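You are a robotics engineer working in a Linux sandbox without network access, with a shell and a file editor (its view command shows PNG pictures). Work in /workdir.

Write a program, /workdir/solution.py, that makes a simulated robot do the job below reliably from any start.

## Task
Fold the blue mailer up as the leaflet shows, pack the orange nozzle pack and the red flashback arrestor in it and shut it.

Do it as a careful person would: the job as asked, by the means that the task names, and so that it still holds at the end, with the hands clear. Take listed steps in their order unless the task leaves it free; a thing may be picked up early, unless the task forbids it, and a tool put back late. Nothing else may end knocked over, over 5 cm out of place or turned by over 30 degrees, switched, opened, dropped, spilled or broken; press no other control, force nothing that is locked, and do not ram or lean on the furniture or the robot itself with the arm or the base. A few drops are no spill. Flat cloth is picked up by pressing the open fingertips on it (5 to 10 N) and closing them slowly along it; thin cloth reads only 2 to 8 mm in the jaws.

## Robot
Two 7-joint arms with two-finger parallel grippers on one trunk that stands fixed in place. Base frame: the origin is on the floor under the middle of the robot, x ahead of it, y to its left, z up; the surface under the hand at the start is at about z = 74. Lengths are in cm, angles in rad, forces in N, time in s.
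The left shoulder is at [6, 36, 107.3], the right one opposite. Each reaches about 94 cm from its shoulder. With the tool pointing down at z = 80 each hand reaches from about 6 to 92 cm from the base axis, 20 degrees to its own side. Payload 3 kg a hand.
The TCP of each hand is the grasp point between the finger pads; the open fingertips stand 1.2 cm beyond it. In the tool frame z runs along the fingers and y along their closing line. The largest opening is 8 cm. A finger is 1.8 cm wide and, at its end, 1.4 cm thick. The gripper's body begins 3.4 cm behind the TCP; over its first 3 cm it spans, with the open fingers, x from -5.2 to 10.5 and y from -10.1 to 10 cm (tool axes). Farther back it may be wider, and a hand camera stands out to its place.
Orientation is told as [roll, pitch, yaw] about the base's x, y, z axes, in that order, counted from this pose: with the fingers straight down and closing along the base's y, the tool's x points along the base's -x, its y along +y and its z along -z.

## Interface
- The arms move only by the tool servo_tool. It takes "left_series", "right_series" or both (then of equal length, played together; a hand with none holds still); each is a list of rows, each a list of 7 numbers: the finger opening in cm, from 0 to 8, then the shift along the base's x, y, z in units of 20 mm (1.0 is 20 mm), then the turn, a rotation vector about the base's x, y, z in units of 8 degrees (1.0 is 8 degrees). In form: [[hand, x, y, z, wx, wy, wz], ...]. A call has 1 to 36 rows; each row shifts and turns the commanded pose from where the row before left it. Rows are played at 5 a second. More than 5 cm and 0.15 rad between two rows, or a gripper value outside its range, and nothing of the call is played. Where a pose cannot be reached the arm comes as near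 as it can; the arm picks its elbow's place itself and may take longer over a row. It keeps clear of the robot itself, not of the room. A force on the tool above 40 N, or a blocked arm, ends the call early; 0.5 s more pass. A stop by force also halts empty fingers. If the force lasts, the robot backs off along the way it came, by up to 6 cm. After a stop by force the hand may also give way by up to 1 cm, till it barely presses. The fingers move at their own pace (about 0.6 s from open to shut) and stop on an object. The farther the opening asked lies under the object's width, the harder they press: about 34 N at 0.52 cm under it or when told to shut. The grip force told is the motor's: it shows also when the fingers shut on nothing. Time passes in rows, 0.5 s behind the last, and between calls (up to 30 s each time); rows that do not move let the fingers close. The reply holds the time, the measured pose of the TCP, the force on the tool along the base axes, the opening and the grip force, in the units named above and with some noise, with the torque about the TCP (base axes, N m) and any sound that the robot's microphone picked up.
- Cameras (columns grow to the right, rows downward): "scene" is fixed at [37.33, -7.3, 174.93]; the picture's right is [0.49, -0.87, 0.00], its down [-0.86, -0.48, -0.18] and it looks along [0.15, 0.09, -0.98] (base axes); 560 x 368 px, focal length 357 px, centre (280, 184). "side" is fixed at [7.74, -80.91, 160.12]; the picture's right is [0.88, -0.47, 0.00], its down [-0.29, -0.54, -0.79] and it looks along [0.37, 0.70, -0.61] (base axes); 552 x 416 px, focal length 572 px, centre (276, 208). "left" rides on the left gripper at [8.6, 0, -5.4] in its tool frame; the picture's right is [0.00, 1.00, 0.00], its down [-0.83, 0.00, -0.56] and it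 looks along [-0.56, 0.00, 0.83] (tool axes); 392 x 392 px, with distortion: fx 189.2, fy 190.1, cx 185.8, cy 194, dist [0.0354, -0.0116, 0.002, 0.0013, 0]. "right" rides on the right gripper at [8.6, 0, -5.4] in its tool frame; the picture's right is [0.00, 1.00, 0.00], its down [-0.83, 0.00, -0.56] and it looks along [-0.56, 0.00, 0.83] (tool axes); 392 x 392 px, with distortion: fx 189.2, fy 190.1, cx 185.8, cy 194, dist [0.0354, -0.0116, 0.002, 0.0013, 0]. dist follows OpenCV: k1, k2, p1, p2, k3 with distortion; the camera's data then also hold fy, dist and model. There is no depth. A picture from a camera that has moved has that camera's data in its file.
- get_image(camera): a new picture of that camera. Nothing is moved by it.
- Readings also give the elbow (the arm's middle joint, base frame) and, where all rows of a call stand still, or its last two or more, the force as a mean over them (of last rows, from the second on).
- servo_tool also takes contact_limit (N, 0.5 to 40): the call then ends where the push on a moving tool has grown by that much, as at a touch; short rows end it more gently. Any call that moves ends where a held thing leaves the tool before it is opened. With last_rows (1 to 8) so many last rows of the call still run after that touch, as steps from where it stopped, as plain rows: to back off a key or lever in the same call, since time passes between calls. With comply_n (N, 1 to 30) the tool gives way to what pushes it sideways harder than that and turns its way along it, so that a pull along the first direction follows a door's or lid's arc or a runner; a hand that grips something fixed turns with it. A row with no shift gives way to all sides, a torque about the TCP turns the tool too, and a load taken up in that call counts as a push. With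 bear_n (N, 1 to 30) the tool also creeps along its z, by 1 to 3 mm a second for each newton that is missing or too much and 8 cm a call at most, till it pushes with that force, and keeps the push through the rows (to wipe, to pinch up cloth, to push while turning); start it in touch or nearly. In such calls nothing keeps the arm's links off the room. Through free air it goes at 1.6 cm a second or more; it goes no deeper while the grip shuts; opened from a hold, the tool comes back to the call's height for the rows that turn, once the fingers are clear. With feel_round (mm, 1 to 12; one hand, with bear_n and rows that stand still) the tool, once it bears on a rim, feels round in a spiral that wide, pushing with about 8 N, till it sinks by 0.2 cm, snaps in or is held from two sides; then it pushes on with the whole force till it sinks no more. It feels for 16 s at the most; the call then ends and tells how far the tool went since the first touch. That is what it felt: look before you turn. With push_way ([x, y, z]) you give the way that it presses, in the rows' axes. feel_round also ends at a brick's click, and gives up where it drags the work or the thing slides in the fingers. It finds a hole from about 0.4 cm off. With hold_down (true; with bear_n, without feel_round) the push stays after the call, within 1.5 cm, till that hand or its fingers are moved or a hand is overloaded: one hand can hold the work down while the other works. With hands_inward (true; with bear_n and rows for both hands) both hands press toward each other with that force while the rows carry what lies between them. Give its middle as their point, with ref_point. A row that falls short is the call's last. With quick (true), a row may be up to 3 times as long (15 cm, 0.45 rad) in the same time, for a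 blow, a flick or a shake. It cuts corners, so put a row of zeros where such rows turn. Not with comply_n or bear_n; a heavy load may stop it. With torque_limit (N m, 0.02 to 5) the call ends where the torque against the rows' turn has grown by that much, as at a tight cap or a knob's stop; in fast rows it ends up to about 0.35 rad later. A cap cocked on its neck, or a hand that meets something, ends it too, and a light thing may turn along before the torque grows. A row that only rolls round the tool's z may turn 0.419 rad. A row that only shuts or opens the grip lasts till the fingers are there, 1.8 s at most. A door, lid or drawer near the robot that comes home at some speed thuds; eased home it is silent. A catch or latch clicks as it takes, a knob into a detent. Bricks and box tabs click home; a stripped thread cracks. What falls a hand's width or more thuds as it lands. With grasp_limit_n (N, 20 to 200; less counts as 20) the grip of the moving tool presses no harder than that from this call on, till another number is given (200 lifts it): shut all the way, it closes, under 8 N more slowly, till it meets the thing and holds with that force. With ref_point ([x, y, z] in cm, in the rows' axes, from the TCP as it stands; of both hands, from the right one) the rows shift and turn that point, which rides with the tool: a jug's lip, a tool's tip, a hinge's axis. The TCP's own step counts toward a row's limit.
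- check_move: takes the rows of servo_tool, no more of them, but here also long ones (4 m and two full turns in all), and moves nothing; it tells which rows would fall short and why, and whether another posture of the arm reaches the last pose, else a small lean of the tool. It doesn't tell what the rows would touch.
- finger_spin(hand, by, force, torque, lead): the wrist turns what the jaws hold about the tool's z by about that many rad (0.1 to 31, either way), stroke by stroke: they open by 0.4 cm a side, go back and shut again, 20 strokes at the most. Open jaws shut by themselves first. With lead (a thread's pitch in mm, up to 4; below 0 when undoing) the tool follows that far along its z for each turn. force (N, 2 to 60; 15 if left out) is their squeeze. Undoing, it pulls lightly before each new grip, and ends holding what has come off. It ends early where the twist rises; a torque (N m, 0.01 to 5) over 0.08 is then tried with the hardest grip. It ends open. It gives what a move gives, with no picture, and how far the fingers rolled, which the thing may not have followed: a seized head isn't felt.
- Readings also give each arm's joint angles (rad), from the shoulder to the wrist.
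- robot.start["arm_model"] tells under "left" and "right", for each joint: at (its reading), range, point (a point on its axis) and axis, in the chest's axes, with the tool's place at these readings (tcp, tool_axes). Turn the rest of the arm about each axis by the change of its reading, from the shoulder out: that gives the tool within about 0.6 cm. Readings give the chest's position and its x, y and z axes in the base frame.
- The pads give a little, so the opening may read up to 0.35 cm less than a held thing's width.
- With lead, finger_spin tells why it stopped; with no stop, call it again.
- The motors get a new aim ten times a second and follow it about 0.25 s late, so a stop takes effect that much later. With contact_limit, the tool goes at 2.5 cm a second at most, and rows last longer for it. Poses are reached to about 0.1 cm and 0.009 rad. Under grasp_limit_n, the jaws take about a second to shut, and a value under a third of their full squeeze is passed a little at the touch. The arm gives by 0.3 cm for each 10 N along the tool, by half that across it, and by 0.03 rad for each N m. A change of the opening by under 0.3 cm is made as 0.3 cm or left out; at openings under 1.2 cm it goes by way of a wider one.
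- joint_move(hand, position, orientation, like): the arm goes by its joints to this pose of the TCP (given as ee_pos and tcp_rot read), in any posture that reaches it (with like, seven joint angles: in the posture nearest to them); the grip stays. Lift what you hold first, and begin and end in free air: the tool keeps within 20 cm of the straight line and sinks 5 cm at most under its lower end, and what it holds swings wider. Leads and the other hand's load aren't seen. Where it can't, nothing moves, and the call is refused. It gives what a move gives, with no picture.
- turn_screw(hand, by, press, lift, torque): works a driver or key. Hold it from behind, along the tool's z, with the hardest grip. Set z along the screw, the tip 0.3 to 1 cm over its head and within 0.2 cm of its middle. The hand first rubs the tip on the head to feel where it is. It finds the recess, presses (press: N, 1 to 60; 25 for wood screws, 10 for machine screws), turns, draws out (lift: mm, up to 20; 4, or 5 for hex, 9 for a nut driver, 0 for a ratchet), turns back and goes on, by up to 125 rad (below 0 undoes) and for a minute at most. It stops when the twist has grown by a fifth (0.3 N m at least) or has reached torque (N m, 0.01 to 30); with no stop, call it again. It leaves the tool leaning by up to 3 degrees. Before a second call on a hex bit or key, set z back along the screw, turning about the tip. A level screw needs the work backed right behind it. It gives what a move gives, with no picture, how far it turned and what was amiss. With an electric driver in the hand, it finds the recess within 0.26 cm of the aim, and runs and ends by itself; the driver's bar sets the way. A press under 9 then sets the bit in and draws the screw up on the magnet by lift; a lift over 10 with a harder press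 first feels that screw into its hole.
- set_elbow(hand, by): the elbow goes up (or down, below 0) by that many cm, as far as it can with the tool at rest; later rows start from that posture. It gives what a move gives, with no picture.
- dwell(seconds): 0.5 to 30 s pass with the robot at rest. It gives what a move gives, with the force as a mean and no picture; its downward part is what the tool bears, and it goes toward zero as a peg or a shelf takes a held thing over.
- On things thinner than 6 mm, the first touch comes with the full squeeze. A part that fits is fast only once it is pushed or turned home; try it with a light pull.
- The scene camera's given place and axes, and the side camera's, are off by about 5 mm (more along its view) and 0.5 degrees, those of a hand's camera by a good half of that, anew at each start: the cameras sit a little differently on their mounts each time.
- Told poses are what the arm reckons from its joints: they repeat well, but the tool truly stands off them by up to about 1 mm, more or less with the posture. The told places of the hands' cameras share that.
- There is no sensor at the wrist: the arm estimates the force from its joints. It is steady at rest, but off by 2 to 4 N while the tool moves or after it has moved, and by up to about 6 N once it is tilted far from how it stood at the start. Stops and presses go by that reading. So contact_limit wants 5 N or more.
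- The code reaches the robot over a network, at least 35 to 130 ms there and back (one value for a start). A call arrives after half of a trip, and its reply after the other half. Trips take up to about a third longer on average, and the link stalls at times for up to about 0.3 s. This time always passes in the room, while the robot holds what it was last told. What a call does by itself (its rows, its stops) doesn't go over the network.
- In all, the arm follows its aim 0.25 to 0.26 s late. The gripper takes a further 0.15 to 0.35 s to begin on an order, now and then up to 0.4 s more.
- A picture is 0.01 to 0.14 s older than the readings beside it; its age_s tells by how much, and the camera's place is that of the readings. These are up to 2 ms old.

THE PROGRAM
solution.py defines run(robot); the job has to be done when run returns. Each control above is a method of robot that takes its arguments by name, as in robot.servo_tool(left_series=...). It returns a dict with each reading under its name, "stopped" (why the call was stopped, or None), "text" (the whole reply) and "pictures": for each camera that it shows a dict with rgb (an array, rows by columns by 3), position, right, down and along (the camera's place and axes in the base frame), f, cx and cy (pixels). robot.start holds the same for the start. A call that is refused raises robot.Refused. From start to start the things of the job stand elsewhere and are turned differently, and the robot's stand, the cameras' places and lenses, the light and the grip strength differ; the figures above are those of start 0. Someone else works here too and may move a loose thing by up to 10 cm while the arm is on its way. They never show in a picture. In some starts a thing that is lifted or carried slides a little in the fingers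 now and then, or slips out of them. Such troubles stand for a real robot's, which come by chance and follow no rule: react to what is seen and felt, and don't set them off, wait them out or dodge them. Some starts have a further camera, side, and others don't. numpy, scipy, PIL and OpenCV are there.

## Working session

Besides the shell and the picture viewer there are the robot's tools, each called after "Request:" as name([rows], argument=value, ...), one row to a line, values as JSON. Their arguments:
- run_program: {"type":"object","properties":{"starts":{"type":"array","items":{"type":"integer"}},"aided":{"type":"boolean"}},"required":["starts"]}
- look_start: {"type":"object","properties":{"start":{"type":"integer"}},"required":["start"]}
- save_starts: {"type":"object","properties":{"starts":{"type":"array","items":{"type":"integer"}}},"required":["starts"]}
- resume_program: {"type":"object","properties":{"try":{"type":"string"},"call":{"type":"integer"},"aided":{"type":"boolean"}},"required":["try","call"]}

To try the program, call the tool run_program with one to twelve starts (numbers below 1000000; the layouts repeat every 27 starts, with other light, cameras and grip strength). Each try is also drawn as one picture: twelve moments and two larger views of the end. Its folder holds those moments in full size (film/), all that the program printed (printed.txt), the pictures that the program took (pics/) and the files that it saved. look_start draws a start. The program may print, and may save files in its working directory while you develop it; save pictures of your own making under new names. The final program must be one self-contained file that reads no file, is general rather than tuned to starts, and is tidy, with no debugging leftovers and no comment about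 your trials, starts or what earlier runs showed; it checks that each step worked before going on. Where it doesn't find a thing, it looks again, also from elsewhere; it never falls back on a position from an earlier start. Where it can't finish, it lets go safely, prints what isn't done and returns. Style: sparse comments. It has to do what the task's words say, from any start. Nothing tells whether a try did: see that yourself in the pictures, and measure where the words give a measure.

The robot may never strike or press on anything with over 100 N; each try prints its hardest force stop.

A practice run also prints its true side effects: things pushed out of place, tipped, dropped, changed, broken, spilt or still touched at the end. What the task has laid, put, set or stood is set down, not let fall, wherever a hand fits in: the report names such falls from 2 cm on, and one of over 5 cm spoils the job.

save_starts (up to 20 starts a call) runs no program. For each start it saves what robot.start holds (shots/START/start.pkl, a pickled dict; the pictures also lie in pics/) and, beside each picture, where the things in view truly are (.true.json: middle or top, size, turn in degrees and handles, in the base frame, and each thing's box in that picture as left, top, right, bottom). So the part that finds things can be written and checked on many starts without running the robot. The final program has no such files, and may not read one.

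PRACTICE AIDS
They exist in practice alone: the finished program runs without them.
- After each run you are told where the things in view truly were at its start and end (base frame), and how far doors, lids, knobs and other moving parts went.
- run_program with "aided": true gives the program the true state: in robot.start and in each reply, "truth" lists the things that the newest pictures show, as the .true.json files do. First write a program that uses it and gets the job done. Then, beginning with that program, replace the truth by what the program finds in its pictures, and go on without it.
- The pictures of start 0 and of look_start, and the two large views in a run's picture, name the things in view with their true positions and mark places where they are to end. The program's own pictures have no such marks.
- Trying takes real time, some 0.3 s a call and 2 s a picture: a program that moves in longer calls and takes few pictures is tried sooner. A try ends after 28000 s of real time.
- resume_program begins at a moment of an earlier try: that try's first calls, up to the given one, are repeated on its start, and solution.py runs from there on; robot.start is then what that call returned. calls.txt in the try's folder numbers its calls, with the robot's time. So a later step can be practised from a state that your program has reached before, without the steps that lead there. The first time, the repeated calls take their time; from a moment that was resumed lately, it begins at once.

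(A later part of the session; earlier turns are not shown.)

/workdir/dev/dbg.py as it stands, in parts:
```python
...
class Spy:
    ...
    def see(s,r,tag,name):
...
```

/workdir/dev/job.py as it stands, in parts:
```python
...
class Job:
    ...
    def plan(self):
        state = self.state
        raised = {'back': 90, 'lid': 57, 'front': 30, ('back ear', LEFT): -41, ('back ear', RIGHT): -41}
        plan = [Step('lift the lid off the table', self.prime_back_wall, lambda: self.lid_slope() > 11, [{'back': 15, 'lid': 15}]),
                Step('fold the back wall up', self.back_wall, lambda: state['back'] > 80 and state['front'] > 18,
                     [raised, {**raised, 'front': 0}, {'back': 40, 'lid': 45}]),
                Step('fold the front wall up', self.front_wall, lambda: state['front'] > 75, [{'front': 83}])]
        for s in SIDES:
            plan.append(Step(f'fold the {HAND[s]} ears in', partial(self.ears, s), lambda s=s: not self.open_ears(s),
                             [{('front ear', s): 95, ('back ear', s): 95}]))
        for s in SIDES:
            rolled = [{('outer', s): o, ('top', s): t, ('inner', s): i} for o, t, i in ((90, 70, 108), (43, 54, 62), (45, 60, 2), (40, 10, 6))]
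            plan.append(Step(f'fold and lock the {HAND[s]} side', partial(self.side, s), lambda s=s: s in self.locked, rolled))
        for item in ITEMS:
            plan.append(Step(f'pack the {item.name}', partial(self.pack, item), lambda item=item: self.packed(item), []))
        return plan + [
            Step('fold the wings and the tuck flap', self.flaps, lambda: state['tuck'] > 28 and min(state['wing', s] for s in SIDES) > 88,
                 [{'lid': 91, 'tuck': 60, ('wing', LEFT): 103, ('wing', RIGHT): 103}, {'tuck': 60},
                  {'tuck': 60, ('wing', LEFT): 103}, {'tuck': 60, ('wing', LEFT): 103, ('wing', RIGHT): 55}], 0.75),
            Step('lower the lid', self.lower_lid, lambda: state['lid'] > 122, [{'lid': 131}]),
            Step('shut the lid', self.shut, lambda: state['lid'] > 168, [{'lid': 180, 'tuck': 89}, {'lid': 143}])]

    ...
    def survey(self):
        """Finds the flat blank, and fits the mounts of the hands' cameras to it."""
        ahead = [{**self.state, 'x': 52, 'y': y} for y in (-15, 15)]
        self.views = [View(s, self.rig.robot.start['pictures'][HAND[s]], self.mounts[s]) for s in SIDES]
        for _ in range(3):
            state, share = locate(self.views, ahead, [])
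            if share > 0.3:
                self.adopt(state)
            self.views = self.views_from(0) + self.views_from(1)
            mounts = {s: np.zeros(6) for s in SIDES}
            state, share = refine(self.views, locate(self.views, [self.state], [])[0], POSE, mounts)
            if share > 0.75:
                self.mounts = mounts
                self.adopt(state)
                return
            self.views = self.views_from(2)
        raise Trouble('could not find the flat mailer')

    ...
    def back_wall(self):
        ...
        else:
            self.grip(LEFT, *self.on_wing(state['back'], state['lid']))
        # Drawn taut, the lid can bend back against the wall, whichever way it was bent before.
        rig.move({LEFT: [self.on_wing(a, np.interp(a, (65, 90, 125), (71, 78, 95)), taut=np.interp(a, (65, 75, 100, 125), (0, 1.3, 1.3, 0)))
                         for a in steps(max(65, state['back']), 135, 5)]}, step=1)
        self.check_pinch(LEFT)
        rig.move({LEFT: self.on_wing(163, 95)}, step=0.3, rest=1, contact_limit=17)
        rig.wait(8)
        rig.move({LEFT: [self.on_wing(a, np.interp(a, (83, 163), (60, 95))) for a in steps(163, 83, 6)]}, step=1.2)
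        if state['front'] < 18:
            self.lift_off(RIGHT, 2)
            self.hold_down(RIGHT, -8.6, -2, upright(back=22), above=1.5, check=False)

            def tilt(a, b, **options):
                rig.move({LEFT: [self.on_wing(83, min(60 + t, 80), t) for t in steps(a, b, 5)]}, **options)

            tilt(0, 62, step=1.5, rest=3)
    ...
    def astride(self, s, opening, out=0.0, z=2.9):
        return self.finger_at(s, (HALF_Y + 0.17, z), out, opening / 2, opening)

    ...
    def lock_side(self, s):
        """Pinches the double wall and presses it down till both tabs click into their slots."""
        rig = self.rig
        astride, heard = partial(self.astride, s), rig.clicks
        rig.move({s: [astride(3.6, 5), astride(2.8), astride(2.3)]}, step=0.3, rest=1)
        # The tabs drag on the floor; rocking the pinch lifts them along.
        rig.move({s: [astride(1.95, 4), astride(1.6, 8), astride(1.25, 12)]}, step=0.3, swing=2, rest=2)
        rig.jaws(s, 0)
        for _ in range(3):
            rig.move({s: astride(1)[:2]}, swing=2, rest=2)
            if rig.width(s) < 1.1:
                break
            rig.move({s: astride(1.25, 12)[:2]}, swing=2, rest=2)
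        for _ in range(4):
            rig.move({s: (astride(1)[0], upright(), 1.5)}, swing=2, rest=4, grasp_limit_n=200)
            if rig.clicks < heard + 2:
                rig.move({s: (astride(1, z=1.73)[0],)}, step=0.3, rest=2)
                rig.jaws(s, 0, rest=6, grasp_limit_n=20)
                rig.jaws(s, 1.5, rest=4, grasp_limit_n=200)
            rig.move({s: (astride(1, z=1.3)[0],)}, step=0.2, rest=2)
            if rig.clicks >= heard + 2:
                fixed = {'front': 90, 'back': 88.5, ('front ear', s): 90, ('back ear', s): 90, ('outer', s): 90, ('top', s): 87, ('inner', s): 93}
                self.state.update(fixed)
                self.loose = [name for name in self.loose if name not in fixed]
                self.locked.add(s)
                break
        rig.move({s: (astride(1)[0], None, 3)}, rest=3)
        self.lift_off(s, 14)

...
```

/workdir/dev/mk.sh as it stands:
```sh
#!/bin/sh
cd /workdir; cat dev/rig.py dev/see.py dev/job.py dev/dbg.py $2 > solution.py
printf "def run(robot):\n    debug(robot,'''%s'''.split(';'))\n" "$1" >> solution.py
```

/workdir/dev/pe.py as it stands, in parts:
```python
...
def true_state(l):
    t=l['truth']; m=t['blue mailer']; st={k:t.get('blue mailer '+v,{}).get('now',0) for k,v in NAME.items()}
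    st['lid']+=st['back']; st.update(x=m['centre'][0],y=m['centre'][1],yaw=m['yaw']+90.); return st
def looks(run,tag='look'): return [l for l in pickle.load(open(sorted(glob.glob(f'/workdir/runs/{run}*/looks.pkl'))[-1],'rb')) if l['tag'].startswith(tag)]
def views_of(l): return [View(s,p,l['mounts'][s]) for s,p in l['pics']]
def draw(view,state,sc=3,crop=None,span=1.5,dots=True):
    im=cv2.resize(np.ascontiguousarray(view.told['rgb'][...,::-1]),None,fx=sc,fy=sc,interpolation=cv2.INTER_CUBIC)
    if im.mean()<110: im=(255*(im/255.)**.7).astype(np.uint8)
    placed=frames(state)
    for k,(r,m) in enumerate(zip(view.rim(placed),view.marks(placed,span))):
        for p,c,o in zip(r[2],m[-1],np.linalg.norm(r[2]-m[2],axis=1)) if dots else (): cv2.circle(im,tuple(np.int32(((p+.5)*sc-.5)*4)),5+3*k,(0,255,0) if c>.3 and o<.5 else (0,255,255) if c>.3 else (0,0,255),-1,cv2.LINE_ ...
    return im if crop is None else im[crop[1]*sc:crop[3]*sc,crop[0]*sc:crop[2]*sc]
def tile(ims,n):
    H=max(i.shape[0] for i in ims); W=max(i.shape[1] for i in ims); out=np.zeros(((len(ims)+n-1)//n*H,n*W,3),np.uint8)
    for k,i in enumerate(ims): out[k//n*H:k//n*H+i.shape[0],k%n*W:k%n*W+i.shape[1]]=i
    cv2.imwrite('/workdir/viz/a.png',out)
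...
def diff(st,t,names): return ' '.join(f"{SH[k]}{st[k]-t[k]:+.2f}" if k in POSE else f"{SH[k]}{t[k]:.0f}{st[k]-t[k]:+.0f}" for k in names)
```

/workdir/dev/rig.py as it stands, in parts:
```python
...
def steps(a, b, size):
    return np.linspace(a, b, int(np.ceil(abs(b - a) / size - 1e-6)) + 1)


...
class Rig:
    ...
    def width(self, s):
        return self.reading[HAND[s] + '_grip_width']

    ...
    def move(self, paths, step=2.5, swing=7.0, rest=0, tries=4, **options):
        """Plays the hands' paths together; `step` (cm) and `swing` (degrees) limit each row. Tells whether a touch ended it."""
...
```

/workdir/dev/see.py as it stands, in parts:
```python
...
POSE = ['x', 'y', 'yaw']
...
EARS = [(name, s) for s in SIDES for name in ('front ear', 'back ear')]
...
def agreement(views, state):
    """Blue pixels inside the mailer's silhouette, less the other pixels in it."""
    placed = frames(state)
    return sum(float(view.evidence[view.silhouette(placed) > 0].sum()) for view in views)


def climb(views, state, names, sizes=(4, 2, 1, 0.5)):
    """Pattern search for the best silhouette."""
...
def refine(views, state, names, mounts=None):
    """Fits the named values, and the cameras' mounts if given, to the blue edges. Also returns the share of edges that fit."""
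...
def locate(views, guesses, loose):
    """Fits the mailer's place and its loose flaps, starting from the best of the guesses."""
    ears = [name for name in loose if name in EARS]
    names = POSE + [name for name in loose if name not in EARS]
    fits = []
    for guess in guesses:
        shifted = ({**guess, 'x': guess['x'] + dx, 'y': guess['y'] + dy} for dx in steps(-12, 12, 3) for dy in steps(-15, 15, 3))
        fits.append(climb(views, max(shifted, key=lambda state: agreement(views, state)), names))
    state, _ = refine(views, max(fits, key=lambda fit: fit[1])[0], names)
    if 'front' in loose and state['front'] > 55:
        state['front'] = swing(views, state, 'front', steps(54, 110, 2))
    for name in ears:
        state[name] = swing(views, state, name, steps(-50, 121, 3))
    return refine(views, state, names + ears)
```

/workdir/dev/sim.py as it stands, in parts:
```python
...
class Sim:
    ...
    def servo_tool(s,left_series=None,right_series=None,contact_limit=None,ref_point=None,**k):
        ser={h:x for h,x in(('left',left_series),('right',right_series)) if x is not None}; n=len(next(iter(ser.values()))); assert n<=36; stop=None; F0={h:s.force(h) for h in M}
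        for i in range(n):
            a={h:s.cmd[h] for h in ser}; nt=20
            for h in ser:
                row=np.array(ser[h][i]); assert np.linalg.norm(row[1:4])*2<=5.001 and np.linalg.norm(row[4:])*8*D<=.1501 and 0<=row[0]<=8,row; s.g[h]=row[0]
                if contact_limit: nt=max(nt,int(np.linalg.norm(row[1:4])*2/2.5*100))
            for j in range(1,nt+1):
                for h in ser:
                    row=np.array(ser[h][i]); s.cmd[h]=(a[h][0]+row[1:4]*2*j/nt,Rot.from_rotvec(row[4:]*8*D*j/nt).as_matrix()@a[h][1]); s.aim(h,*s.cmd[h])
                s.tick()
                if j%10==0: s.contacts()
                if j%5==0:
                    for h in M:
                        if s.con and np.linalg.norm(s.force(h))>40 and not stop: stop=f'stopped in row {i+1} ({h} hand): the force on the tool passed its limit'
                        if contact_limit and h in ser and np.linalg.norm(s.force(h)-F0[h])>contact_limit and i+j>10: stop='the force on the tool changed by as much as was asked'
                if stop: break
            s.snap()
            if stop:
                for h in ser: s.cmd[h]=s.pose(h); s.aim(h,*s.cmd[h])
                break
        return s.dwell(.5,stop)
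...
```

```bash
cd /workdir; cat dev/lg.py | head -30; python3 dev/lg.py 060_start140 168 180; grep -n "^17[0-9]" runs/060_start140/calls.txt | cut -c1-250; cat dev/pe.py | head -40; cat dev/tl.py | head -40
```

```text
"""lg.py RUN a b [keys]: per-call poses in the true box frame"""
import sys,glob,pickle,numpy as np
np.set_printoptions(precision=2,suppress=True,linewidth=220)
log=pickle.load(open(sorted(glob.glob(f'/workdir/runs/{sys.argv[1]}*/log.pkl'))[-1],'rb')); keys=sys.argv[4].split(',') if len(sys.argv)>4 else []
for e in log:
    if int(sys.argv[2])<=e['n']<=int(sys.argv[3]):
        R,t=e['floor']; t=np.r_[t[:2],74]
        print(e['n'],e['tag'],' '.join('%s%s g%.2f F%s'%(h[0],R.T@(e['pose'][h][0]-t),e['g'][h],np.round(e['F'][h]).astype(int)) for h in('left','right')),{k:e['ang'].get(k) for k in keys} if keys else '',*([e['q'][h] for h in('left','right')] if len(sys.argv)>5 else []))
168 raise_side:875 l[-6.19  5.29  6.17] g0.28 F[-1  3 -1] r[-0.06 -9.24  9.27] g0.00 F[-3 -2  4] 
169 raise_side:876 l[-6.17  5.28  6.2 ] g0.28 F[-1  2  0] r[-0.11 -9.06  9.33] g7.42 F[-4 -1  4] 
170 side:927 l[-6.18  5.27  6.2 ] g0.28 F[-1  0 -2] r[-0.02 -8.81  5.6 ] g3.05 F[-3  0  7] 
171 lock_side:897 l[-6.18  5.36  6.17] g0.28 F[-2  0 -1] r[-0.07 -8.86  4.26] g2.16 F[-3 -1  5] 
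172 lock_side:899 l[-6.16  5.33  6.23] g0.28 F[ 0 -1  1] r[-0.07 -9.51  4.43] g1.43 F[-4  4  8] 
173 lock_side:900 l[-6.16  5.3   6.24] g0.28 F[ 0 -2  1] r[-0.07 -9.51  4.42] g1.39 F[-3  4  8] 
174 lock_side:902 l[-6.31  5.36  6.17] g0.28 F[ 1 -2  0] r[ 0.11 -9.51  4.46] g0.90 F[-1  2  4] 
175 lock_side:902 l[-6.09  5.43  6.16] g0.28 F[0 1 2] r[-0.04 -9.52  4.47] g0.90 F[ 0 -1  2] 
176 retreat:696 l[-6.11  5.27  6.09] g2.28 F[0 0 0] r[-0.05 -9.54  4.48] g0.91 F[-1  1  4] 
177 draw_back:638 l[-6.08 10.11 11.19] g2.28 F[-1 -1 -1] r[-0.05 -9.54  4.48] g0.90 F[-1  1  4] 
178 lift_off:634 l[-6.1  10.2  17.96] g2.28 F[-1  0 -2] r[-0.06 -9.54  4.48] g0.90 F[-1  1  4] 
179 retreat:696 l[-6.06 10.1  17.99] g2.28 F[-1  1 -2] r[-0.05 -9.53  4.48] g2.90 F[-1  1  4] 
180 draw_back:638 l[-6.04 10.11 17.98] g2.28 F[-1  1 -3] r[-0.05 -9.6  11.5 ] g2.90 F[-1  2  3] 
170:170 414.8 s servo_tool
171:171 416.9 s servo_tool
172:172 419.1 s servo_tool
173:173 420.7 s servo_tool
174:174 422.9 s servo_tool
175:175 423.8 s servo_tool
176:176 425.8 s servo_tool
177:177 427.0 s servo_tool
178:178 428.1 s servo_tool
179:179 429.9 s servo_tool
import sys,pickle,glob,time
for f in ('rig','see'): exec(compile(open(f'/workdir/dev/{f}.py').read(),f,'exec'))
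np.set_printoptions(precision=2,suppress=True,linewidth=200)
NAME={'front':'front wall','back':'back wall','lid':'lid','tuck':'tuck flap'}
for s in SIDES:
    for k,v in {'front ear':'front ear','back ear':'back ear','outer':'outer wall','top':'wall top','inner':'inner wall','wing':'lid wing'}.items(): NAME[k,s]=HAND[s]+' '+v
def true_state(l):
    t=l['truth']; m=t['blue mailer']; st={k:t.get('blue mailer '+v,{}).get('now',0) for k,v in NAME.items()}
    st['lid']+=st['back']; st.update(x=m['centre'][0],y=m['centre'][1],yaw=m['yaw']+90.); return st
def looks(run,tag='look'): return [l for l in pickle.load(open(sorted(glob.glob(f'/workdir/runs/{run}*/looks.pkl'))[-1],'rb')) if l['tag'].startswith(tag)]
def views_of(l): return [View(s,p,l['mounts'][s]) for s,p in l['pics']]
def draw(view,state,sc=3,crop=None,span=1.5,dots=True):
    im=cv2.resize(np.ascontiguousarray(view.told['rgb'][...,::-1]),None,fx=sc,fy=sc,interpolation=cv2.INTER_CUBIC)
    if im.mean()<110: im=(255*(im/255.)**.7).astype(np.uint8)
    placed=frames(state)
    for k,(r,m) in enumerate(zip(view.rim(placed),view.marks(placed,span))):
        for p,c,o in zip(r[2],m[-1],np.linalg.norm(r[2]-m[2],axis=1)) if dots else (): cv2.circle(im,tuple(np.int32(((p+.5)*sc-.5)*4)),5+3*k,(0,255,0) if c>.3 and o<.5 else (0,255,255) if c>.3 else (0,0,255),-1,cv2.LINE_AA,shift=2)
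    return im if crop is None else im[crop[1]*sc:crop[3]*sc,crop[0]*sc:crop[2]*sc]
def tile(ims,n):
    H=max(i.shape[0] for i in ims); W=max(i.shape[1] for i in ims); out=np.zeros(((len(ims)+n-1)//n*H,n*W,3),np.uint8)
    for k,i in enumerate(ims): out[k//n*H:k//n*H+i.shape[0],k%n*W:k%n*W+i.shape[1]]=i
    cv2.imwrite('/workdir/viz/a.png',out)
SH={'x':'x','y':'y','yaw':'yaw','front':'F','back':'B','lid':'L','tuck':'T'}
for s in SIDES:
    for k,v in {'front ear':'Fe','back ear':'Be','outer':'O','top':'T','inner':'I','wing':'W'}.items(): SH[k,s]=HAND[s][0]+v
def diff(st,t,names): return ' '.join(f"{SH[k]}{st[k]-t[k]:+.2f}" if k in POSE else f"{SH[k]}{t[k]:.0f}{st[k]-t[k]:+.0f}" for k in names)
exec(open('/workdir/dev/pe.py').read()); SC={}
sel=eval(sys.argv[2]) if len(sys.argv)>2 else None
for run in sys.argv[1].split(','):
    for i,l in enumerate(looks(run)):
        if sel and i not in sel: continue
        SC.clear(); t=true_state(l); st,q=locate(views_of(l),l['guesses'],l['loose'])
        def margin(a,s): k=s.argmax(); return '%.0f/%.0f'%(s[k],s[np.abs(a-a[k])>14].max())
        print(run[-8:],i,'%.2f'%q,diff(st,t,POSE+l['loose']),'|',' '.join(SH[k]+':'+margin(*v) for k,v in SC.items()))
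```

```bash
cd /workdir; for d in runs/060* runs/058* runs/056*; do echo "## $d"; grep -E "lock_side|side:9" $d/marks.txt | cut -c1-140 | sed 's/stopped in row/STOP/; s/the commanded pose is now the measured one//; s/lock_side/L/' | tr '\n' '|' | cut -c1-1100; echo; done | head -40
```

```text
## runs/060_start140
[137] side:927 NOTE STOP 21 (left hand): the held thing left the tool;  lFe=96 lT=91 lI=|[139] side:927 lFe=90 lBe=90 lT=95|[140] L:897 g2.36/0.28 lT=99 lI=61|[141] L:899 g1.52/0.28 lT=76 lI=95 @53.1,2.8,0.0 y3|[142] L:900 g1.49/0.28|[143] L:902 g0.91/0.28 lT=69 lI=111|[144] L:907 g1.50/0.28|[145] L:909 g1.50/0.28|[146] L:910 g0.92/0.28 lT=73 lI=107|[147] L:911 g1.52/0.28 lT=76 lI=103|[148] L:912 NOTE heard: click, click g1.52/0.28 B=88 lT=89 lI=91|[149] L:919 g3.02/0.28|[170] side:927 rT=99 rI=30|[171] L:897 g0.28/2.16 rBe=92 rI=61|[172] L:899 g0.28/1.43 rFe=90 rT=73 rI=100|[173] L:900 g0.28/1.39|[174] L:902 NOTE STOP 8 (right hand): the force on the tool passed its limit at 40 N (the readings are from after the stop|[175] L:902 g0.28/0.90|TROUBLE L:902 STOP 8 (right hand): the force on the tool passed its limit at 40 N (the readings are from after the stop); |[199] side:927 NOTE heard: click, click rT=80 rI=99|[200] L:897 g0.28/2.29|[201] L:899 NOTE STOP 8 (right hand): the held thing left the tool;  g0.28/1.17|[202] L:899 g0.28/1.16|[203] L:899 g0.28/1.20|[204] L:900 g0.28/1.20|[2

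## runs/060_start142
[178] side:927 NOTE STOP 21 (left hand): the held thing left the tool;  lFe=97 lT=72 lI=|[180] side:927 lBe=90 lO=88 lT=76|[181] L:897 g2.18/0.29 lFe=92 lT=80 lI=82|[182] L:899 g1.21/0.29 B=84 lFe=90 lT=67 lI=113|[183] L:900 g1.21/0.29|[184] L:902 g0.92/0.29 lT=78 lI=103 @57.7,8.4,-0.1 y4|[185] L:907 g1.51/0.29|[186] L:909 NOTE heard: click, click g1.51/0.29 B=87 lI=99|[187] L:910 g0.94/0.29 lT=81|[188] L:911 g1.53/0.29|[189] L:912 g1.53/0.29 lT=85 lI=94|[190] L:919 g3.02/0.29|[211] side:927 rT=99 rI=29|[212] L:897 g0.29/2.32 rFe=92 rBe=91 rI=60|[213] L:899 g0.29/1.48 rT=75 rI=97|[214] L:900 g0.29/1.46|[215] L:902 g0.29/1.28 rT=71 rI=101|[216] L:905 g0.29/1.15 rT=61 rI=118|[217] L:902 g0.29/0.92 rT=78 rI=102|[218] L:907 g0.29/1.51|[219] L:909 NOTE heard: click, click g0.29/1.51 rT=81 rI=98|[220] L:910 g0.29/0.94|[221] L:911 g0.29/1.53|[222] L:912 g0.29/1.53 rT=85 rI=95|[223] L:919 g0.29/3.02|

## runs/060_start144
[174] side:927 lFe=95 lT=70 lI=64|[175] L:897 g2.09/0.29 lFe=90 lBe=91 lI=92|[176] L:899 g1.34/0.29 lI=109|[177] L:900 g1.20/0.29 lT=76 lI=104|[178] L:902 g0.91/0.29|[179] L:907 g1.51/0.29|[180] L:909 NOTE heard: click, click g1.51/0.29 B=85 lT=80 lI=99|[181] L:910 g0.94/0.29 B=88|[182] L:911 g1.54/0.29|[183] L:912 g1.54/0.29 lT=85 lI=94|[184] L:919 g3.02/0.29|[205] side:927 rT=99 rI=30|[206] L:897 g0.29/2.21 rFe=92 rBe=91 rI=60|[207] L:899 g0.29/1.49 rFe=90 rT=74 rI=97|[208] L:900 g0.29/1.44|[209] L:902 g0.29/0.91 rI=106|[210] L:907 g0.29/1.51 rT=78 rI=102|[211] L:909 NOTE heard: click, click g0.29/1.51 rT=82 rI=97|[212] L:910 g0.29/0.94|[213] L:911 g0.29/1.54|[214] L:912 g0.29/1.54 rT=88 rI=91|[215] L:919 g0.29/3.02|

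## runs/060_start145
[139] side:927 lBe=91 lT=92 lI=40|[140] L:897 g2.30/0.29 lFe=90 lT=99 lI=61|[141] L:899 g1.55/0.29 lT=77 lI=93 @53.9,-2.0,0.0 y4|[142] L:900 g1.51/0.29|[143] L:902 g0.90/0.29 lT=70 lI=110|[144] L:907 g1.51/0.29 lI=107|[145] L:909 g1.51/0.29|[146] L:910 g0.94/0.29|[147] L:911 g1.51/0.29|[148] L:912 g1.51/0.29|[149] L:907 g1.51/0.29|[150] L:909 g1.51/0.29|[151] L:910 NOTE heard: click, click g0.94/0.29 B=88 lT=80 lI=100|[152] L:911 g1.51/0.29|[153] L:912 g1.51/0.29 lT=86 lI=94|[154] L:919 g3.02/0.29|[175] side:927 rT=99 rI=28|[176] L:897 NOTE STOP 8 (right hand): the held thing left the tool;  g0.29/2.30 |[177] L:897 g0.29/2.30|[178] L:897 g0.29/2.23|[179] L:899 g0.29/1.66 rFe=90 rBe=90 rT=84 rI=83|[180] L:900 g0.29/1.62|[181] L:902 g0.29/1.58|[182] L:905 NOTE heard: click, click g0.29/1.19 rT=81 rI=99|[183] L:902 g0.29/0.94|[184] L:907 g0.29/1.51|[185] L:912 g0.29/1.51 rT=89 rI=91|[186] L:919 g0.29/3.02|

## runs/060_start147
[163] side:927 lFe=96 lT=74 lI=58|[164] L:897 g2.16/0.27 B=84 lFe=92 lBe=91 lT=85 lI=77|[165] L:899 g1.47/0.27 lFe=90 lT=73 lI=100|[166] L:900 g1.41/0.27|[167] L:902 g0.93/0.27 lT=78 lI=102|[168] L:907 g1.50/0.27|[169] L:909 NOTE heard: click, click g1.50/0.27 B=87 lT=81 lI=98|[170] L:910 g0.93/0.27|[171] L:911 g1.53/0.27|[172] L:912 g1.53/0.27 lT=85 lI=95|[173] L:919 g3.03/0.27|[194] side:927 rT=99 rI=29|[195] L:897 g0.27/2.19 rFe=93 rBe=92 rI=60|[196] L:899 g0.27/1.50 rFe=90 rBe=90 rT=77 rI=94 @54.1,8.0,0.0 y3|[197] L:900 g0.27/1.47|[198] L:902 g0.27/0.93 rI=101|[199] L:907 g0.27/1.53 rT=80|[200] L:909 NOTE heard: click, click g0.27/1.53 rI=98|[201] L:910 g0.27/0.93 rT=83|[202] L:911 g0.27/1.53|[203] L:912 g0.27/1.53 rT=88 rI=92|[204] L:919 g0.27/3.03|

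## runs/060_start148
[139] side:927 lFe=97 lT=91 lI=40|[140] L:897 g2.16/0.28 lFe=92 lBe=90 lT=98 lI=61|[141] L:899 g1.60/0.29 lFe=90 lT=80 lI=88 @53.4,8.0,-0.1 y2|[142] L:900 g1.58/0.29|[143] L:902 g1.54/0.29|[144] L:905 g1.19/0.28 lT=69 lI=111|[145] L:902 NOTE heard: click, click g0.94/0.29 lT=80 lI=100|[146] L:907 g1.54/0.29 B=88|[147] L:912 g1.54/0.28 lT=89 lI=90|[148] L:919 g3.04/0.29|[169] side:927 rT=99 rI=28|[170] L:897 NOTE STOP 8 (right hand): the held thing left the tool;  g0.29/2.14 |[171] L:897 g0.29/2.14|[172] L:897 g0.29/2.14|[173] L:899 g0.29/1.54 rFe=90 rBe=90 rT=78 rI=92|[174] L:900 g0.29/1.51|[175] L:902 g0.29/1.45 rI=94|[176] L:905 g0.29/1.21 rT=69 rI=111|[177] L:902 NOTE heard: click, click g0.29/0.94 rT=80 rI=100|[178] L:907 g0.29/1.54|[179] L:912 g0.29/1.54 rT=89 rI=91|[180] L:919 g0.29/3.04|

## runs/060_start150
[120] side:927 lFe=95 lT=89 lI=41|[121] L:897 g2.21/0.27 lFe=90 lBe=90 lT=99 lI=60|[122] L:899 g1.51/0.27 lT=77 lI=93 @53.9,2.7,-0.1 y4|[123] L:900 g1.49/0.27|[124] L:902 g1.19/0.27 lT=70 lI=104|[125] L:905 g1.16/0.27 lT=67 lI=113|[126] L:902 NOTE heard: click, click g0.92/0.27 B=87 lT=81 lI=100|[127] L:907 g1.54/0.27|[128] L:912 g1.54/0.27 lT=89 lI=92|[129] L:919 g3.02/0.27|[150] side:927 rT=99 rI=30|[151] L:897 g0.27/2.27 rI=60|[152] L:899 g0.27/1.54 rFe=90 rBe=90 rT=78 rI=92|[153] L:900 g0.27/1.51|[154] L:902 g0.27/1.43 rT=75 rI=95|[155] L:905 g0.27/1.16 rT=67 rI=113|[156] L:902 NOTE heard: click, click g0.27/0.92 rT=82 rI=99|[157] L:907 g0.27/1.54|[158] L:912 g0.27/1.54 rT=89 rI=92|[159] L:919 g0.27/3.02|

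## runs/060_start151
[182] side:927 lFe=96 lT=89 lI=44|[183] L:897 g2.17/0.27 B=86 lFe=93 lBe=90 lT=98 lI=61|[184] L:899 g1.41/0.27 lFe=90 lT=71 lI=103|[185] L:900 g1.33/0.27|[186] L:902 g0.91/0.27 lT=77|[187] L:907 g1.52/0.27|[188] L:909 NOTE heard: click, click g1.52/0.27 lT=81 lI=98|[189] L:910 g0.91/0.27|[190] L:911 g1.52/0.27|[191] L:912 g1.52/0.27 lT=89 lI=90|[192] L:919 g3.04/0.27|[213] side:927 rT=99 rI=30|[214] L:897 g0.27/2.20 rFe=93 rBe=92 rI=61|[215] L:899 g0.27/1.44 rFe=90 rBe=90 rT=73 rI=100|[216] L:900 g0.27/1.37|[217] L:902 g0.27/0.91 rI=108|[218] L:907 g0.27/1.48 rT=77 rI=102|[219] L:909 NOTE heard: click, click g0.27/1.48 B=89 rT=81 rI=98|[220] L:910 g0.27/0.91|[221] L:911 g0.27/1.52|[222] L:912 g0.27/1.52 rT=87 rI=92|[223] L:919 g0.27/3.00|

## runs/058_start105
[176] side:929 lFe=96 lT=87 lI=47|[177] L:896 g2.21/0.29 lFe=91 lBe=90 lT=98 lI=62|[178] L:898 g1.49/0.29 lT=74 lI=98|[179] L:899 g1.42/0.29|[180] L:901 g0.91/0.29 lI=108|[181] L:906 g1.51/0.29 lI=103|[182] L:908 NOTE heard: click, click g1.51/0.29 B=88 lT=80 lI=99|[183] L:909 g0.94/0.29|[184] L:910 g1.54/0.29|[185] L:911 g1.54/0.29 lT=88 lI=91|[186] L:918 g3.02/0.29|[206] side:929 rT=99 rI=28|[207] L:896 g0.29/2.35 rFe=93 rI=59|[208] L:898 g0.29/1.49 rFe=90 rBe=90 rT=76 rI=96|[209] L:899 g0.29/1.46|[210] L:901 NOTE STOP 7 (left hand): the force on the tool passed its limit at 40 N (the readings are from after the stop)|[211] L:901 g0.29/0.91|[212] L:901 g0.29/0.91|[213] L:906 g0.29/1.51 rT=78 rI=101|[214] L:908 NOTE heard: click, click g0.29/1.51|[215] L:909 g0.29/0.94 rT=82|[216] L:910 g0.29/1.54 rI=98|[217] L:911 g0.29/1.54 rT=86 rI=93|[218] L:918 g0.29/3.02|

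## runs/058_start119
[148] side:929 lFe=96 lT=90 lI=40|[149] L:896 g2.22/0.27 lFe=92 lBe=90 lT=99 lI=60|[150] L:898 g1.60/0.27 lT=80 lI=89|[151] L:899 g1.56/0.27|[152] L:901 g1.52/0.27|[153] L:904 g1.21/0.27 lT=70 lI=110|[154] L:901 NOTE heard: click, click g0.94/0.27 lT=80 lI=100|[155] L:906 g1.52/0.27|[156] L:911 g1.52/0.27 lT=89 lI=91|[157] L:918 g3.04/0.27|[177] side:929 rT=99 rI=29|[178] L:896 g0.27/2.42 rBe=93 rI=58|[179] L:898 g0.27/1.60 rFe=90 rBe=90 rT=79 rI=90|[180] L:899 g0.27/1.56|[181] L:901 g0.27/1.52 rT=76 rI=93|[182] L:904 g0.27/1.21 rI=101|[183] L:901 NOTE heard: click, click g0.27/0.94 rT=80|[184] L:906 g0.27/1.52 rI=99|[185] L:911 g0.27/1.52 rT=89 rI=91|[186] L:918 g0.27/3.04|

## runs/058_start127
[150] side:929 NOTE STOP 9 (left hand): the force on the tool passed its limit at 46 N (the readings are from after the stop); the|TROUBLE side:929 STOP 9 (left hand): the force on the tool passed its limit at 46 N (the readings are from after the stop); the co|[183] side:929 lO=72 lT=77 lI=5 @49.9,-1.1,0.0 y-1|[184] L:896 NOTE STOP 5 (left hand): the force on the tool passed its limit at 40 N (the readings are from after the stop)|[185] L:896 g5.10/0.27|TROUBLE L:896 STOP 5 (left hand): the force on the tool passed its limit at 40 N (the readings are from after the stop); t|[217] side:929 lO=72 lT=78 lI=5 @49.9,-0.9,0.0 y0|[218] L:896 NOTE STOP 5 (left hand): the force on the tool passed its limit at 40 N (the readings are from after the stop)|[219] L:896 g5.10/0.27 lO=76|TROUBLE L:896 STOP 5 (left hand): the force on the tool passed its limit at 40 N (the readings are from after the stop); t|[251] side:929 lO=70 lT=80 lI=6 @49.9,-1.4,0.0 y-1|[252] L:896 g3.90/0.27 lBe=86 lO=76 lT=-19 lI=127|[253] L:898 g3.78/0.27 lBe=83 lO=63 lT=-27 lI=135|[254] L:899 g3.78/0.27|[255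] L:901 g3.81/0

## runs/058_start130
[136] side:929 lFe=95 lT=79 lI=56|[137] L:896 g2.29/0.26 lFe=90 lBe=90 lT=93 lI=67|[138] L:898 g1.48/0.26 lT=74 lI=98 @58.8,0.1,0.0 y4|[139] L:899 g1.43/0.26|[140] L:901 g0.91/0.29 lI=104|[141] L:906 g1.51/0.26|[142] L:908 NOTE heard: click, click g1.51/0.26 B=88 lT=81 lI=99|[143] L:909 g0.91/0.26|[144] L:910 g1.51/0.26|[145] L:911 g1.51/0.26 lT=88 lI=91|[146] L:918 g3.02/0.26|[166] side:929 rT=99 rI=30|[167] L:896 g0.26/2.21 rBe=92 rI=61|[168] L:898 g0.26/1.43 rFe=90 rBe=90 rT=73 rI=100|[169] L:899 g0.26/1.38|[170] L:901 NOTE heard: click, click g0.26/0.91 rT=80|[171] L:906 g0.26/1.51|[172] L:911 g0.26/1.51 rT=89 rI=91|[173] L:918 g0.26/3.02|

## runs/058_start133
[138] side:929 lFe=96 lT=86 lI=46|[139] L:896 g2.16/0.29 lFe=91 lBe=90 lT=95 lI=65|[140] L:898 g1.51/0.29 lT=75 lI=96|[141] L:899 g1.46/0.29|[142] L:901 g0.91/0.29 lI=104|[143] L:906 g1.51/0.29|[144] L:908 NOTE heard: click, click g1.51/0.29 B=88 lT=81 lI=98|[145] L:909 g0.94/0.29|[146] L:910 g1.53/0.29|[147] L:911 g1.53/0.29 lT=89 lI=91|[148] L:918 g3.04/0.29|[168] side:929 rT=99 rI=29|[169] L:896 g0.29/2.24 rFe=93 rBe=92 rI=60|[170] L:898 g0.29/1.48 rFe=90 rBe=90 rT=74 rI=98|[171] L:899 g0.29/1.46|[172] L:901 g0.29/0.91 rI=108|[173] L:906 g0.29/1.51 rT=77 rI=102|[174] L:908 NOTE heard: click, click g0.29/1.51 rT=81 rI=99|[175] L:909 g0.29/0.94|[176] L:910 g0.29/1.51|[177] L:911 g0.29/1.51 rT=88 rI=91|[178] L:918 g0.29/3.02|

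## runs/058_start136
```

```bash
cd /workdir; cat > dev/t.py <<'E'
exec(open('/workdir/dev/pe.py').read())
L=looks('060_start140')
for i,l in enumerate(L): print(i,l['n'],l['share'])
l=[l for l in L if 180<l['n']<190][0]; V=views_of(l); t=true_state(l)
for g in l['guesses']:
    names=POSE+[n for n in l['loose'] if n not in EARS]
    shifted=({**g,'x':g['x']+dx,'y':g['y']+dy} for dx in steps(-12,12,3) for dy in steps(-15,15,3))
    g0=max(shifted,key=lambda s:agreement(V,s))
    st,sc=climb(V,g0,names); r,q=refine(V,st,names)
    print('%.0f %.0f'%(agreement(V,g0),sc),diff(st,t,names),'| %.2f'%q,diff(r,t,names))
print(agreement(V,t))
tile([draw(v,s,2) for s in (l['state'],t) for v in V],2)
E
python3 dev/t.py
```

```text
0 23 0.9049295774647887
1 40 0.8389380530973451
2 68 0.9111111111111111
3 84 0.89419795221843
4 103 0.8676470588235294
5 122 0.836036036036036
6 155 0.869701726844584
7 184 0.7568
8 232 0.7629032258064516
9 245 0.7416267942583732
10 293 0.7718120805369127
11 341 0.785472972972973
12 389 0.7864406779661017
13 435 0.7742998352553542
24547 24753 x+0.24 y-0.08 yaw+0.37 L51-2 rO90+5 rT76-6 rI103+5 | 0.83 x+0.06 y+0.01 yaw-0.03 L51+0 rO90-1 rT76-6 rI103+5
22708 24751 x+0.24 y-0.08 yaw+0.37 L51-2 rO90+3 rT76-22 rI103-41 | 0.87 x+0.06 y+0.01 yaw-0.04 L51+0 rO90-1 rT76-12 rI103-32
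21576 24753 x+0.24 y-0.08 yaw+0.37 L51-2 rO90+5 rT76-16 rI103-101 | 0.83 x+0.06 y+0.01 yaw-0.04 L51+0 rO90-1 rT76-14 rI103-100
19983 24758 x+0.24 y-0.08 yaw-0.13 L51-2 rO90+20 rT76-68 rI103-91 | 0.76 x+0.06 y+0.00 yaw-0.07 L51+0 rO90+1 rT76-68 rI103-91
19531 24353 x+0.39 y-0.23 yaw+0.87 L51-2 rO90-201 rT76-71 rI103-103 | 0.72 x+0.06 y-0.02 yaw-0.01 L51-0 rO90-201 rT76-71 rI103-103
24445.1259765625
```

View /workdir/viz/a.png

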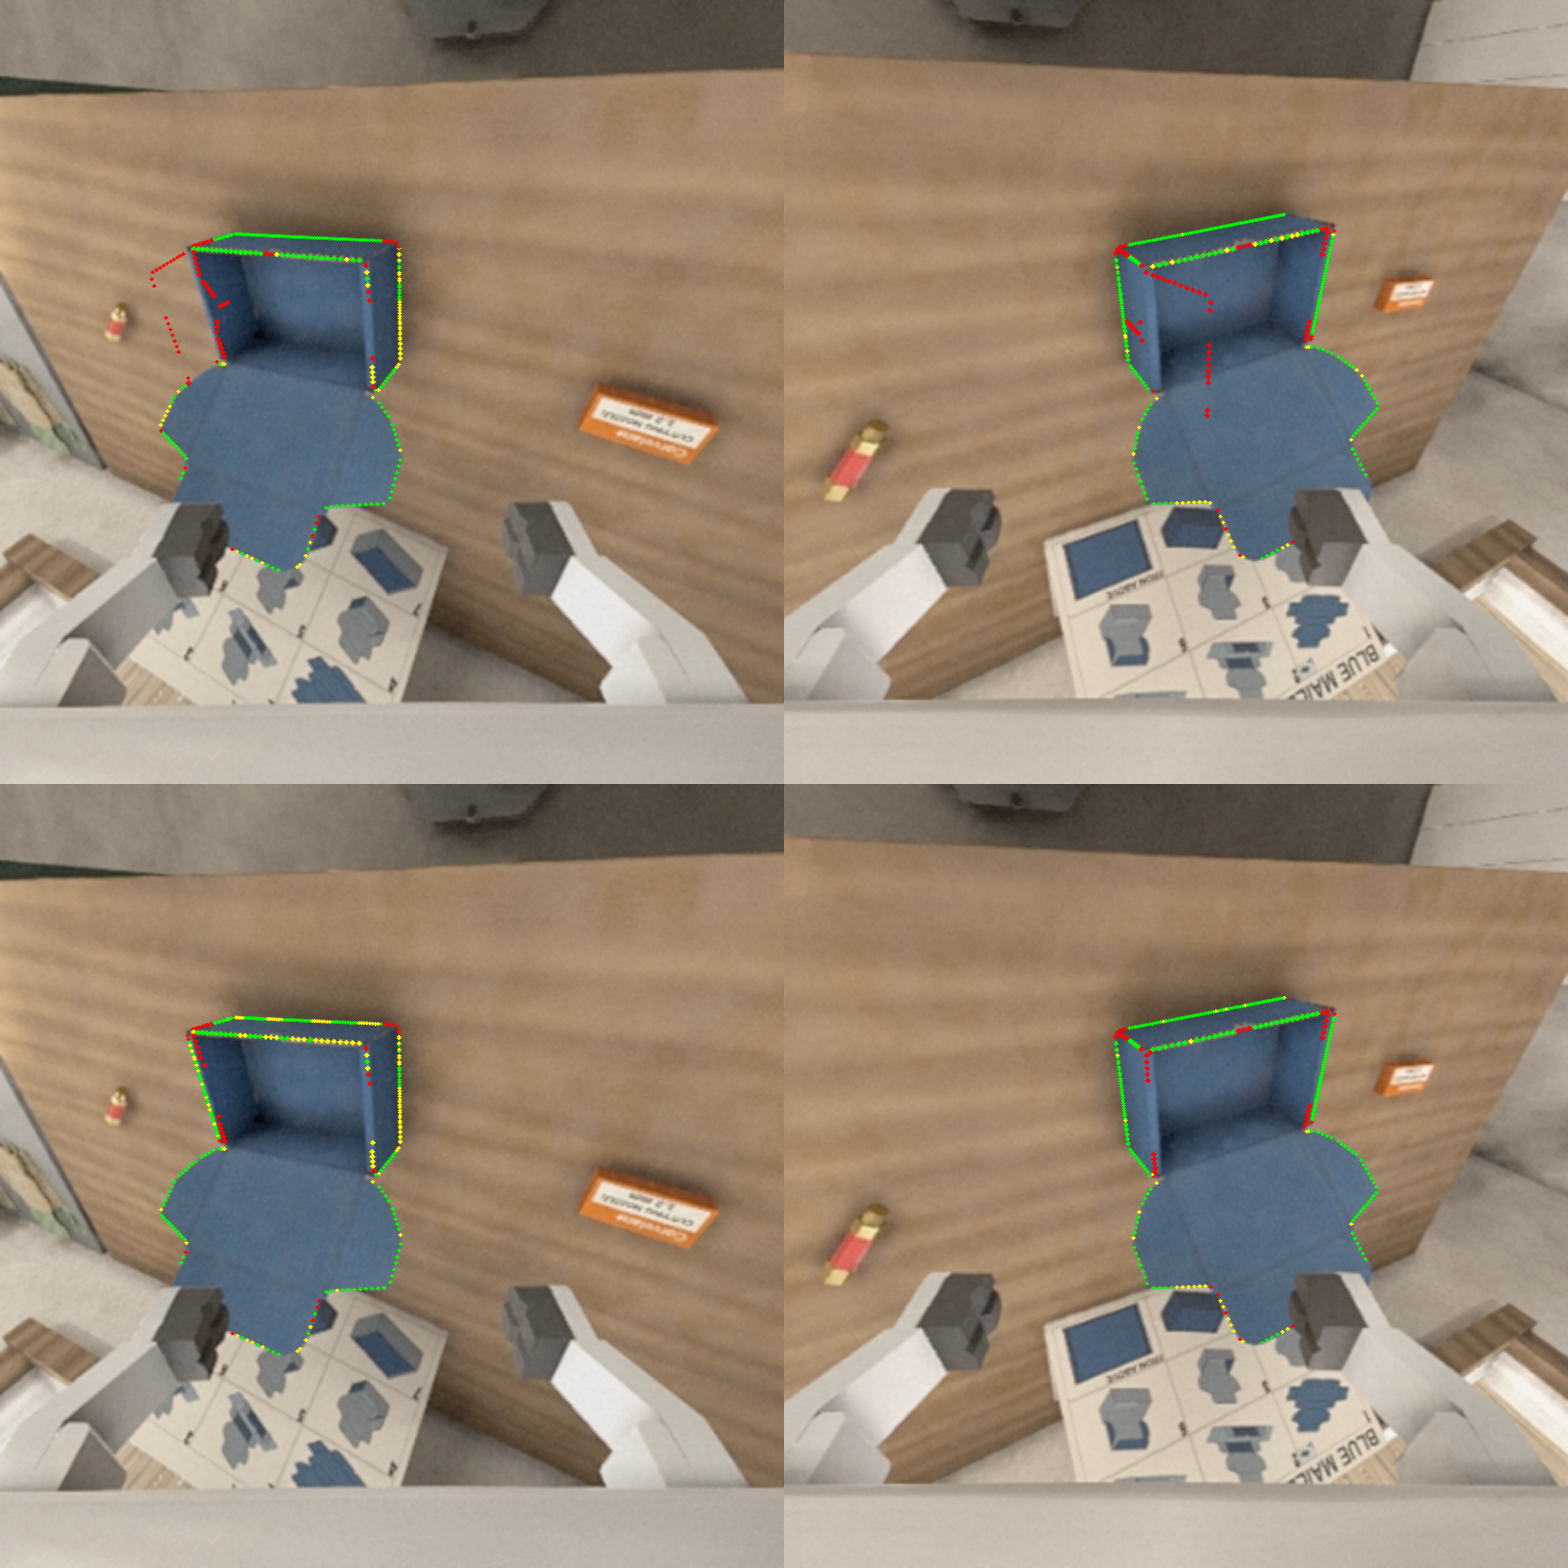

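```bash
cd /workdir; for s in 151 142 150 147; do echo "## $s"; awk '/^== 0/{p=1} /^== 1/{p=0} p' runs/060_start$s/marks.txt | grep -v has_moved| cut -c1-120 | sed 's/stopped in row/STOP/; s/the force on the tool passed its limit//; s/(the readings.*//; s/prime_back_wall/P/' | grep -v -E "pinch|close|jaws|slide"; done; python3 dev/lg.py 060_start151 24 31 Lid,B;  python3 dev/lg.py 060_start150 12 19 Lid,B
```

```text
## 151
== 0 lift the lid off the table call 6 clock 6 real 9
[29] P:720 NOTE STOP 7 (right hand):  at 40 N (the reading
   look:586 share 0.89 n2 0.9s x+0.03 y+0.06 yaw+0.22 B-0(0) Lid0(-0)
[47] P:719 NOTE STOP 8 (right hand):  at 40 N (the reading
[50] P:720 NOTE STOP 13 (right hand):  at 40 N (the readin
   look:586 share 0.90 n2 0.7s x+0.04 y+0.01 yaw+0.08 B-0(-0) Lid11(10)
[64] square_up:685 @49.2,8.2,-0.1 y2
   look:586 share 0.88 n2 0.4s x-0.02 y+0.08 yaw+0.45 B0(-0) Lid12(11)
[80] P:720 B=37 Lid=44 lW=7
[81] P:721 B=10 lW=1
   look:586 share 0.82 n2 0.9s x+0.04 y+0.08 yaw+0.68 B11(10) Lid28(55)
## 142
== 0 lift the lid off the table call 6 clock 6 real 8
   look:586 share 0.91 n2 0.8s x-0.10 y-0.05 yaw-0.09 B0(0) Lid-0(0)
[34] P:719 @57.2,8.3,-0.1 y1
[35] P:720 Lid=11
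   look:586 share 0.90 n2 0.9s x-0.06 y-0.02 yaw+0.61 B-0(-0) Lid11(11)
[52] P:720 B=34 Lid=50 lW=7
[53] P:721 B=9 lW=1
   look:586 share 0.82 n2 0.7s x-0.10 y-0.02 yaw-0.07 B9(9) Lid29(59)
## 150
== 0 lift the lid off the table call 6 clock 6 real 8
[18] P:720 B=30 Lid=53 lW=6
[19] P:721 B=7 lW=1
   look:586 share 0.83 n2 0.8s x+0.15 y-0.02 yaw-0.38 B8(7) Lid29(60)
## 147
== 0 lift the lid off the table call 6 clock 6 real 8
[17] P:719 @53.0,8.1,-0.1 y1
[18] P:720 NOTE STOP 13 (right hand):  at 40 N (the readin
   look:586 share 0.87 n2 0.8s x+0.02 y+0.01 yaw+0.06 B-0(-0) Lid11(11)
[37] P:720 B=36 Lid=46 lW=6
[38] P:721 B=10 lW=1
   look:586 share 0.81 n2 0.9s x+0.02 y-0.04 yaw-0.53 B11(10) Lid29(57)
24 prime_back_wall:715 l[25.38 11.08  4.64] g0.00 F[-1  2 -1] r[-3.73  0.09  1.75] g8.02 F[-1 -3 12] {'Lid': -0.0, 'B': -0.0}
25 prime_back_wall:717 l[25.1  11.1   2.17] g0.00 F[-1  0  1] r[-3.73  0.09  1.75] g8.02 F[-1 -3 11] {'Lid': -0.0, 'B': -0.0}
26 prime_back_wall:717 l[25.16 11.14  1.73] g0.00 F[-1  1  0] r[-3.73  0.09  1.75] g8.02 F[-1 -3 11] {'Lid': -0.0, 'B': -0.0}
27 prime_back_wall:717 l[25.15 11.12  1.64] g0.00 F[-1  0 -1] r[-3.73  0.09  1.75] g8.02 F[ 0 -3 11] {'Lid': -0.0, 'B': -0.0}
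28 prime_back_wall:719 l[24.35 10.86  1.7 ] g0.00 F[ 8  3 -1] r[-3.66  0.07  1.73] g8.02 F[-6 -6 15] {'Lid': 0.1, 'B': 0.2}
29 prime_back_wall:720 l[22.87 10.62  6.82] g0.00 F[-3  0  0] r[-3.77  0.08  1.82] g8.02 F[-1 -1  1] {'Lid': -0.5, 'B': 0.3}
30 prime_back_wall:720 l[22.74 10.7   6.63] g0.00 F[-2  1 -1] r[-3.68  0.14  1.74] g8.02 F[-6 -4 15] {'Lid': -0.4, 'B': 0.2}
31 prime_back_wall:720 l[13.92 10.83 15.43] g0.00 F[ 0  1 -2] r[-3.67  0.15  1.74] g8.02 F[-5 -3 15] {'Lid': -0.3, 'B': 0.2}
12 hold_down:630 l[ 5.48 21.98 27.01] g7.99 F[-1 -2  1] r[-3.72  0.02  1.78] g7.99 F[-2 -1 14] {'Lid': None, 'B': -0.0}
13 prime_back_wall:715 l[25.59 10.88  4.59] g0.00 F[0 0 0] r[-3.72  0.02  1.78] g7.99 F[-2 -1 14] {'Lid': -0.0, 'B': -0.0}
14 prime_back_wall:717 l[25.3  10.91  2.21] g0.00 F[ 0 -2  2] r[-3.72  0.02  1.78] g7.99 F[-2 -1 14] {'Lid': -0.0, 'B': -0.0}
15 prime_back_wall:717 l[25.33 10.95  1.91] g0.00 F[-1 -2  4] r[-3.72  0.02  1.78] g7.99 F[-2 -1 14] {'Lid': -0.0, 'B': -0.0}
16 prime_back_wall:717 l[25.32 10.93  1.73] g0.00 F[-1 -2  5] r[-3.72  0.02  1.78] g7.99 F[-2 -1 14] {'Lid': -0.0, 'B': -0.0}
17 prime_back_wall:719 l[24.52 10.7   1.52] g0.00 F[11  1  4] r[-3.61  0.03  1.78] g7.99 F[-5 -3 16] {'Lid': -0.0, 'B': -0.0}
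18 prime_back_wall:720 l[14.13 10.72 15.41] g0.00 F[3 2 0] r[-3.59  0.03  1.78] g7.99 F[-4 -2 14] {'Lid': 53.2, 'B': 30.3}
19 prime_back_wall:721 l[23.47 19.46 14.83] g0.00 F[ 0 -1  1] r[-3.58  0.03  1.78] g7.99 F[-4 -3 15] {'Lid': 53.2, 'B': 7.3}
```

```bash
cd /workdir; cp dev/job.py dev/job_060.py; python3 - <<'E'
import re
p='dev/job.py'; s=open(p).read()
def rep(a,b):
    global s
    assert s.count(a)==1,(s.count(a),a); s=s.replace(a,b)
rep("for a in steps(163, 83, 6)]}, step=1.2)","for a in steps(149, 83, 6)]}, step=1.2)")
rep("astride, heard = partial(self.astride, s), rig.clicks","astride = partial(self.astride, s)")
rep("""        for _ in range(3):
            rig.move({s: astride(1)[:2]}, swing=2, rest=2)
            if rig.width(s) < 1.1:
                break
            rig.move({s: astride(1.25, 12)[:2]}, swing=2, rest=2)
""","""        for _ in range(3):
            with suppress(Trouble):
                rig.move({s: astride(1)[:2]}, swing=2, rest=2)
            if rig.width(s) < 1.1:
                break
            rig.move({s: astride(1.25, 12)[:2]}, swing=2, rest=2)
""")
rep("if rig.clicks < heard + 2:","if rig.clicks < 2:")
rep("if rig.clicks >= heard + 2:","if rig.clicks >= 2:")
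rep("""                self.locked.add(s)
""","""                self.locked.add(s)
                rig.clicks = 0
""")
open(p,'w').write(s)
p='dev/see.py'; s=open(p).read()
rep("""        fits.append(climb(views, max(shifted, key=lambda state: agreement(views, state)), names))
""","""        state, score = climb(views, max(shifted, key=lambda state: agreement(views, state)), names)
        fits.append((state, score - 2 * sum(abs(state[name] - guess[name]) for name in names[3:])))
""")
open(p,'w').write(s)
E
cat > dev/t.py <<'E'
exec(open('/workdir/dev/pe.py').read())
import os
from multiprocessing import Pool
def one(run):
    out=[]
    for i,l in enumerate(looks(run)):
        st,q=locate(views_of(l),l['guesses'],l['loose']); t=true_state(l)
        ch=[k for k in POSE+l['loose'] if abs(st[k]-l['state'][k])>(0.2 if k in('x','y') else 4)]
        if ch: out.append(f"{run} {i} {q:.2f}/{l['share']:.2f} new {diff(st,t,ch)} old {diff(l['state'],t,ch)}")
    return out
runs=[os.path.basename(d) for d in sorted(glob.glob('/workdir/runs/060*')+glob.glob('/workdir/runs/058*'))]
for o in Pool(6).map(one,runs):
    for x in o: print(x[:200])
E
nproc; OMP_NUM_THREADS=1 OPENBLAS_NUM_THREADS=1 python3 dev/t.py
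```

```text
2
058_start119 10 0.72/0.72 new T60-6 rW103-1 old T60-15 rW103+4
058_start127 8 0.86/0.86 new lT60+7 lI2-8 old lT60+2 lI2-2
058_start127 12 0.80/0.81 new lT7+84 lI87-92 old lT7+71 lI87-77
060_start140 7 0.85/0.76 new rT76-6 rI103+5 old rT76-68 rI103-91
060_start140 8 0.83/0.76 new rO90-0 rT88-18 rI91+17 old rO90+28 rT88-94 rI91-85
060_start140 10 0.85/0.77 new rT88-18 rI91+17 old rT88-77 rI91-85
060_start140 11 0.86/0.79 new rBe90-4 rT88-18 rI91+17 old rBe90-28 rT88-81 rI91-80
060_start140 12 0.85/0.79 new rBe90-5 rT88-18 rI91+17 old rBe90-28 rT88-81 rI91-80
060_start140 13 0.84/0.77 new rBe90-4 rT89-19 rI91+17 old rBe90-29 rT89-76 rI91-85
060_start145 12 0.69/0.68 new T90-1 lW103+5 rW103+3 old T90+55 lW103+55 rW103+53
```

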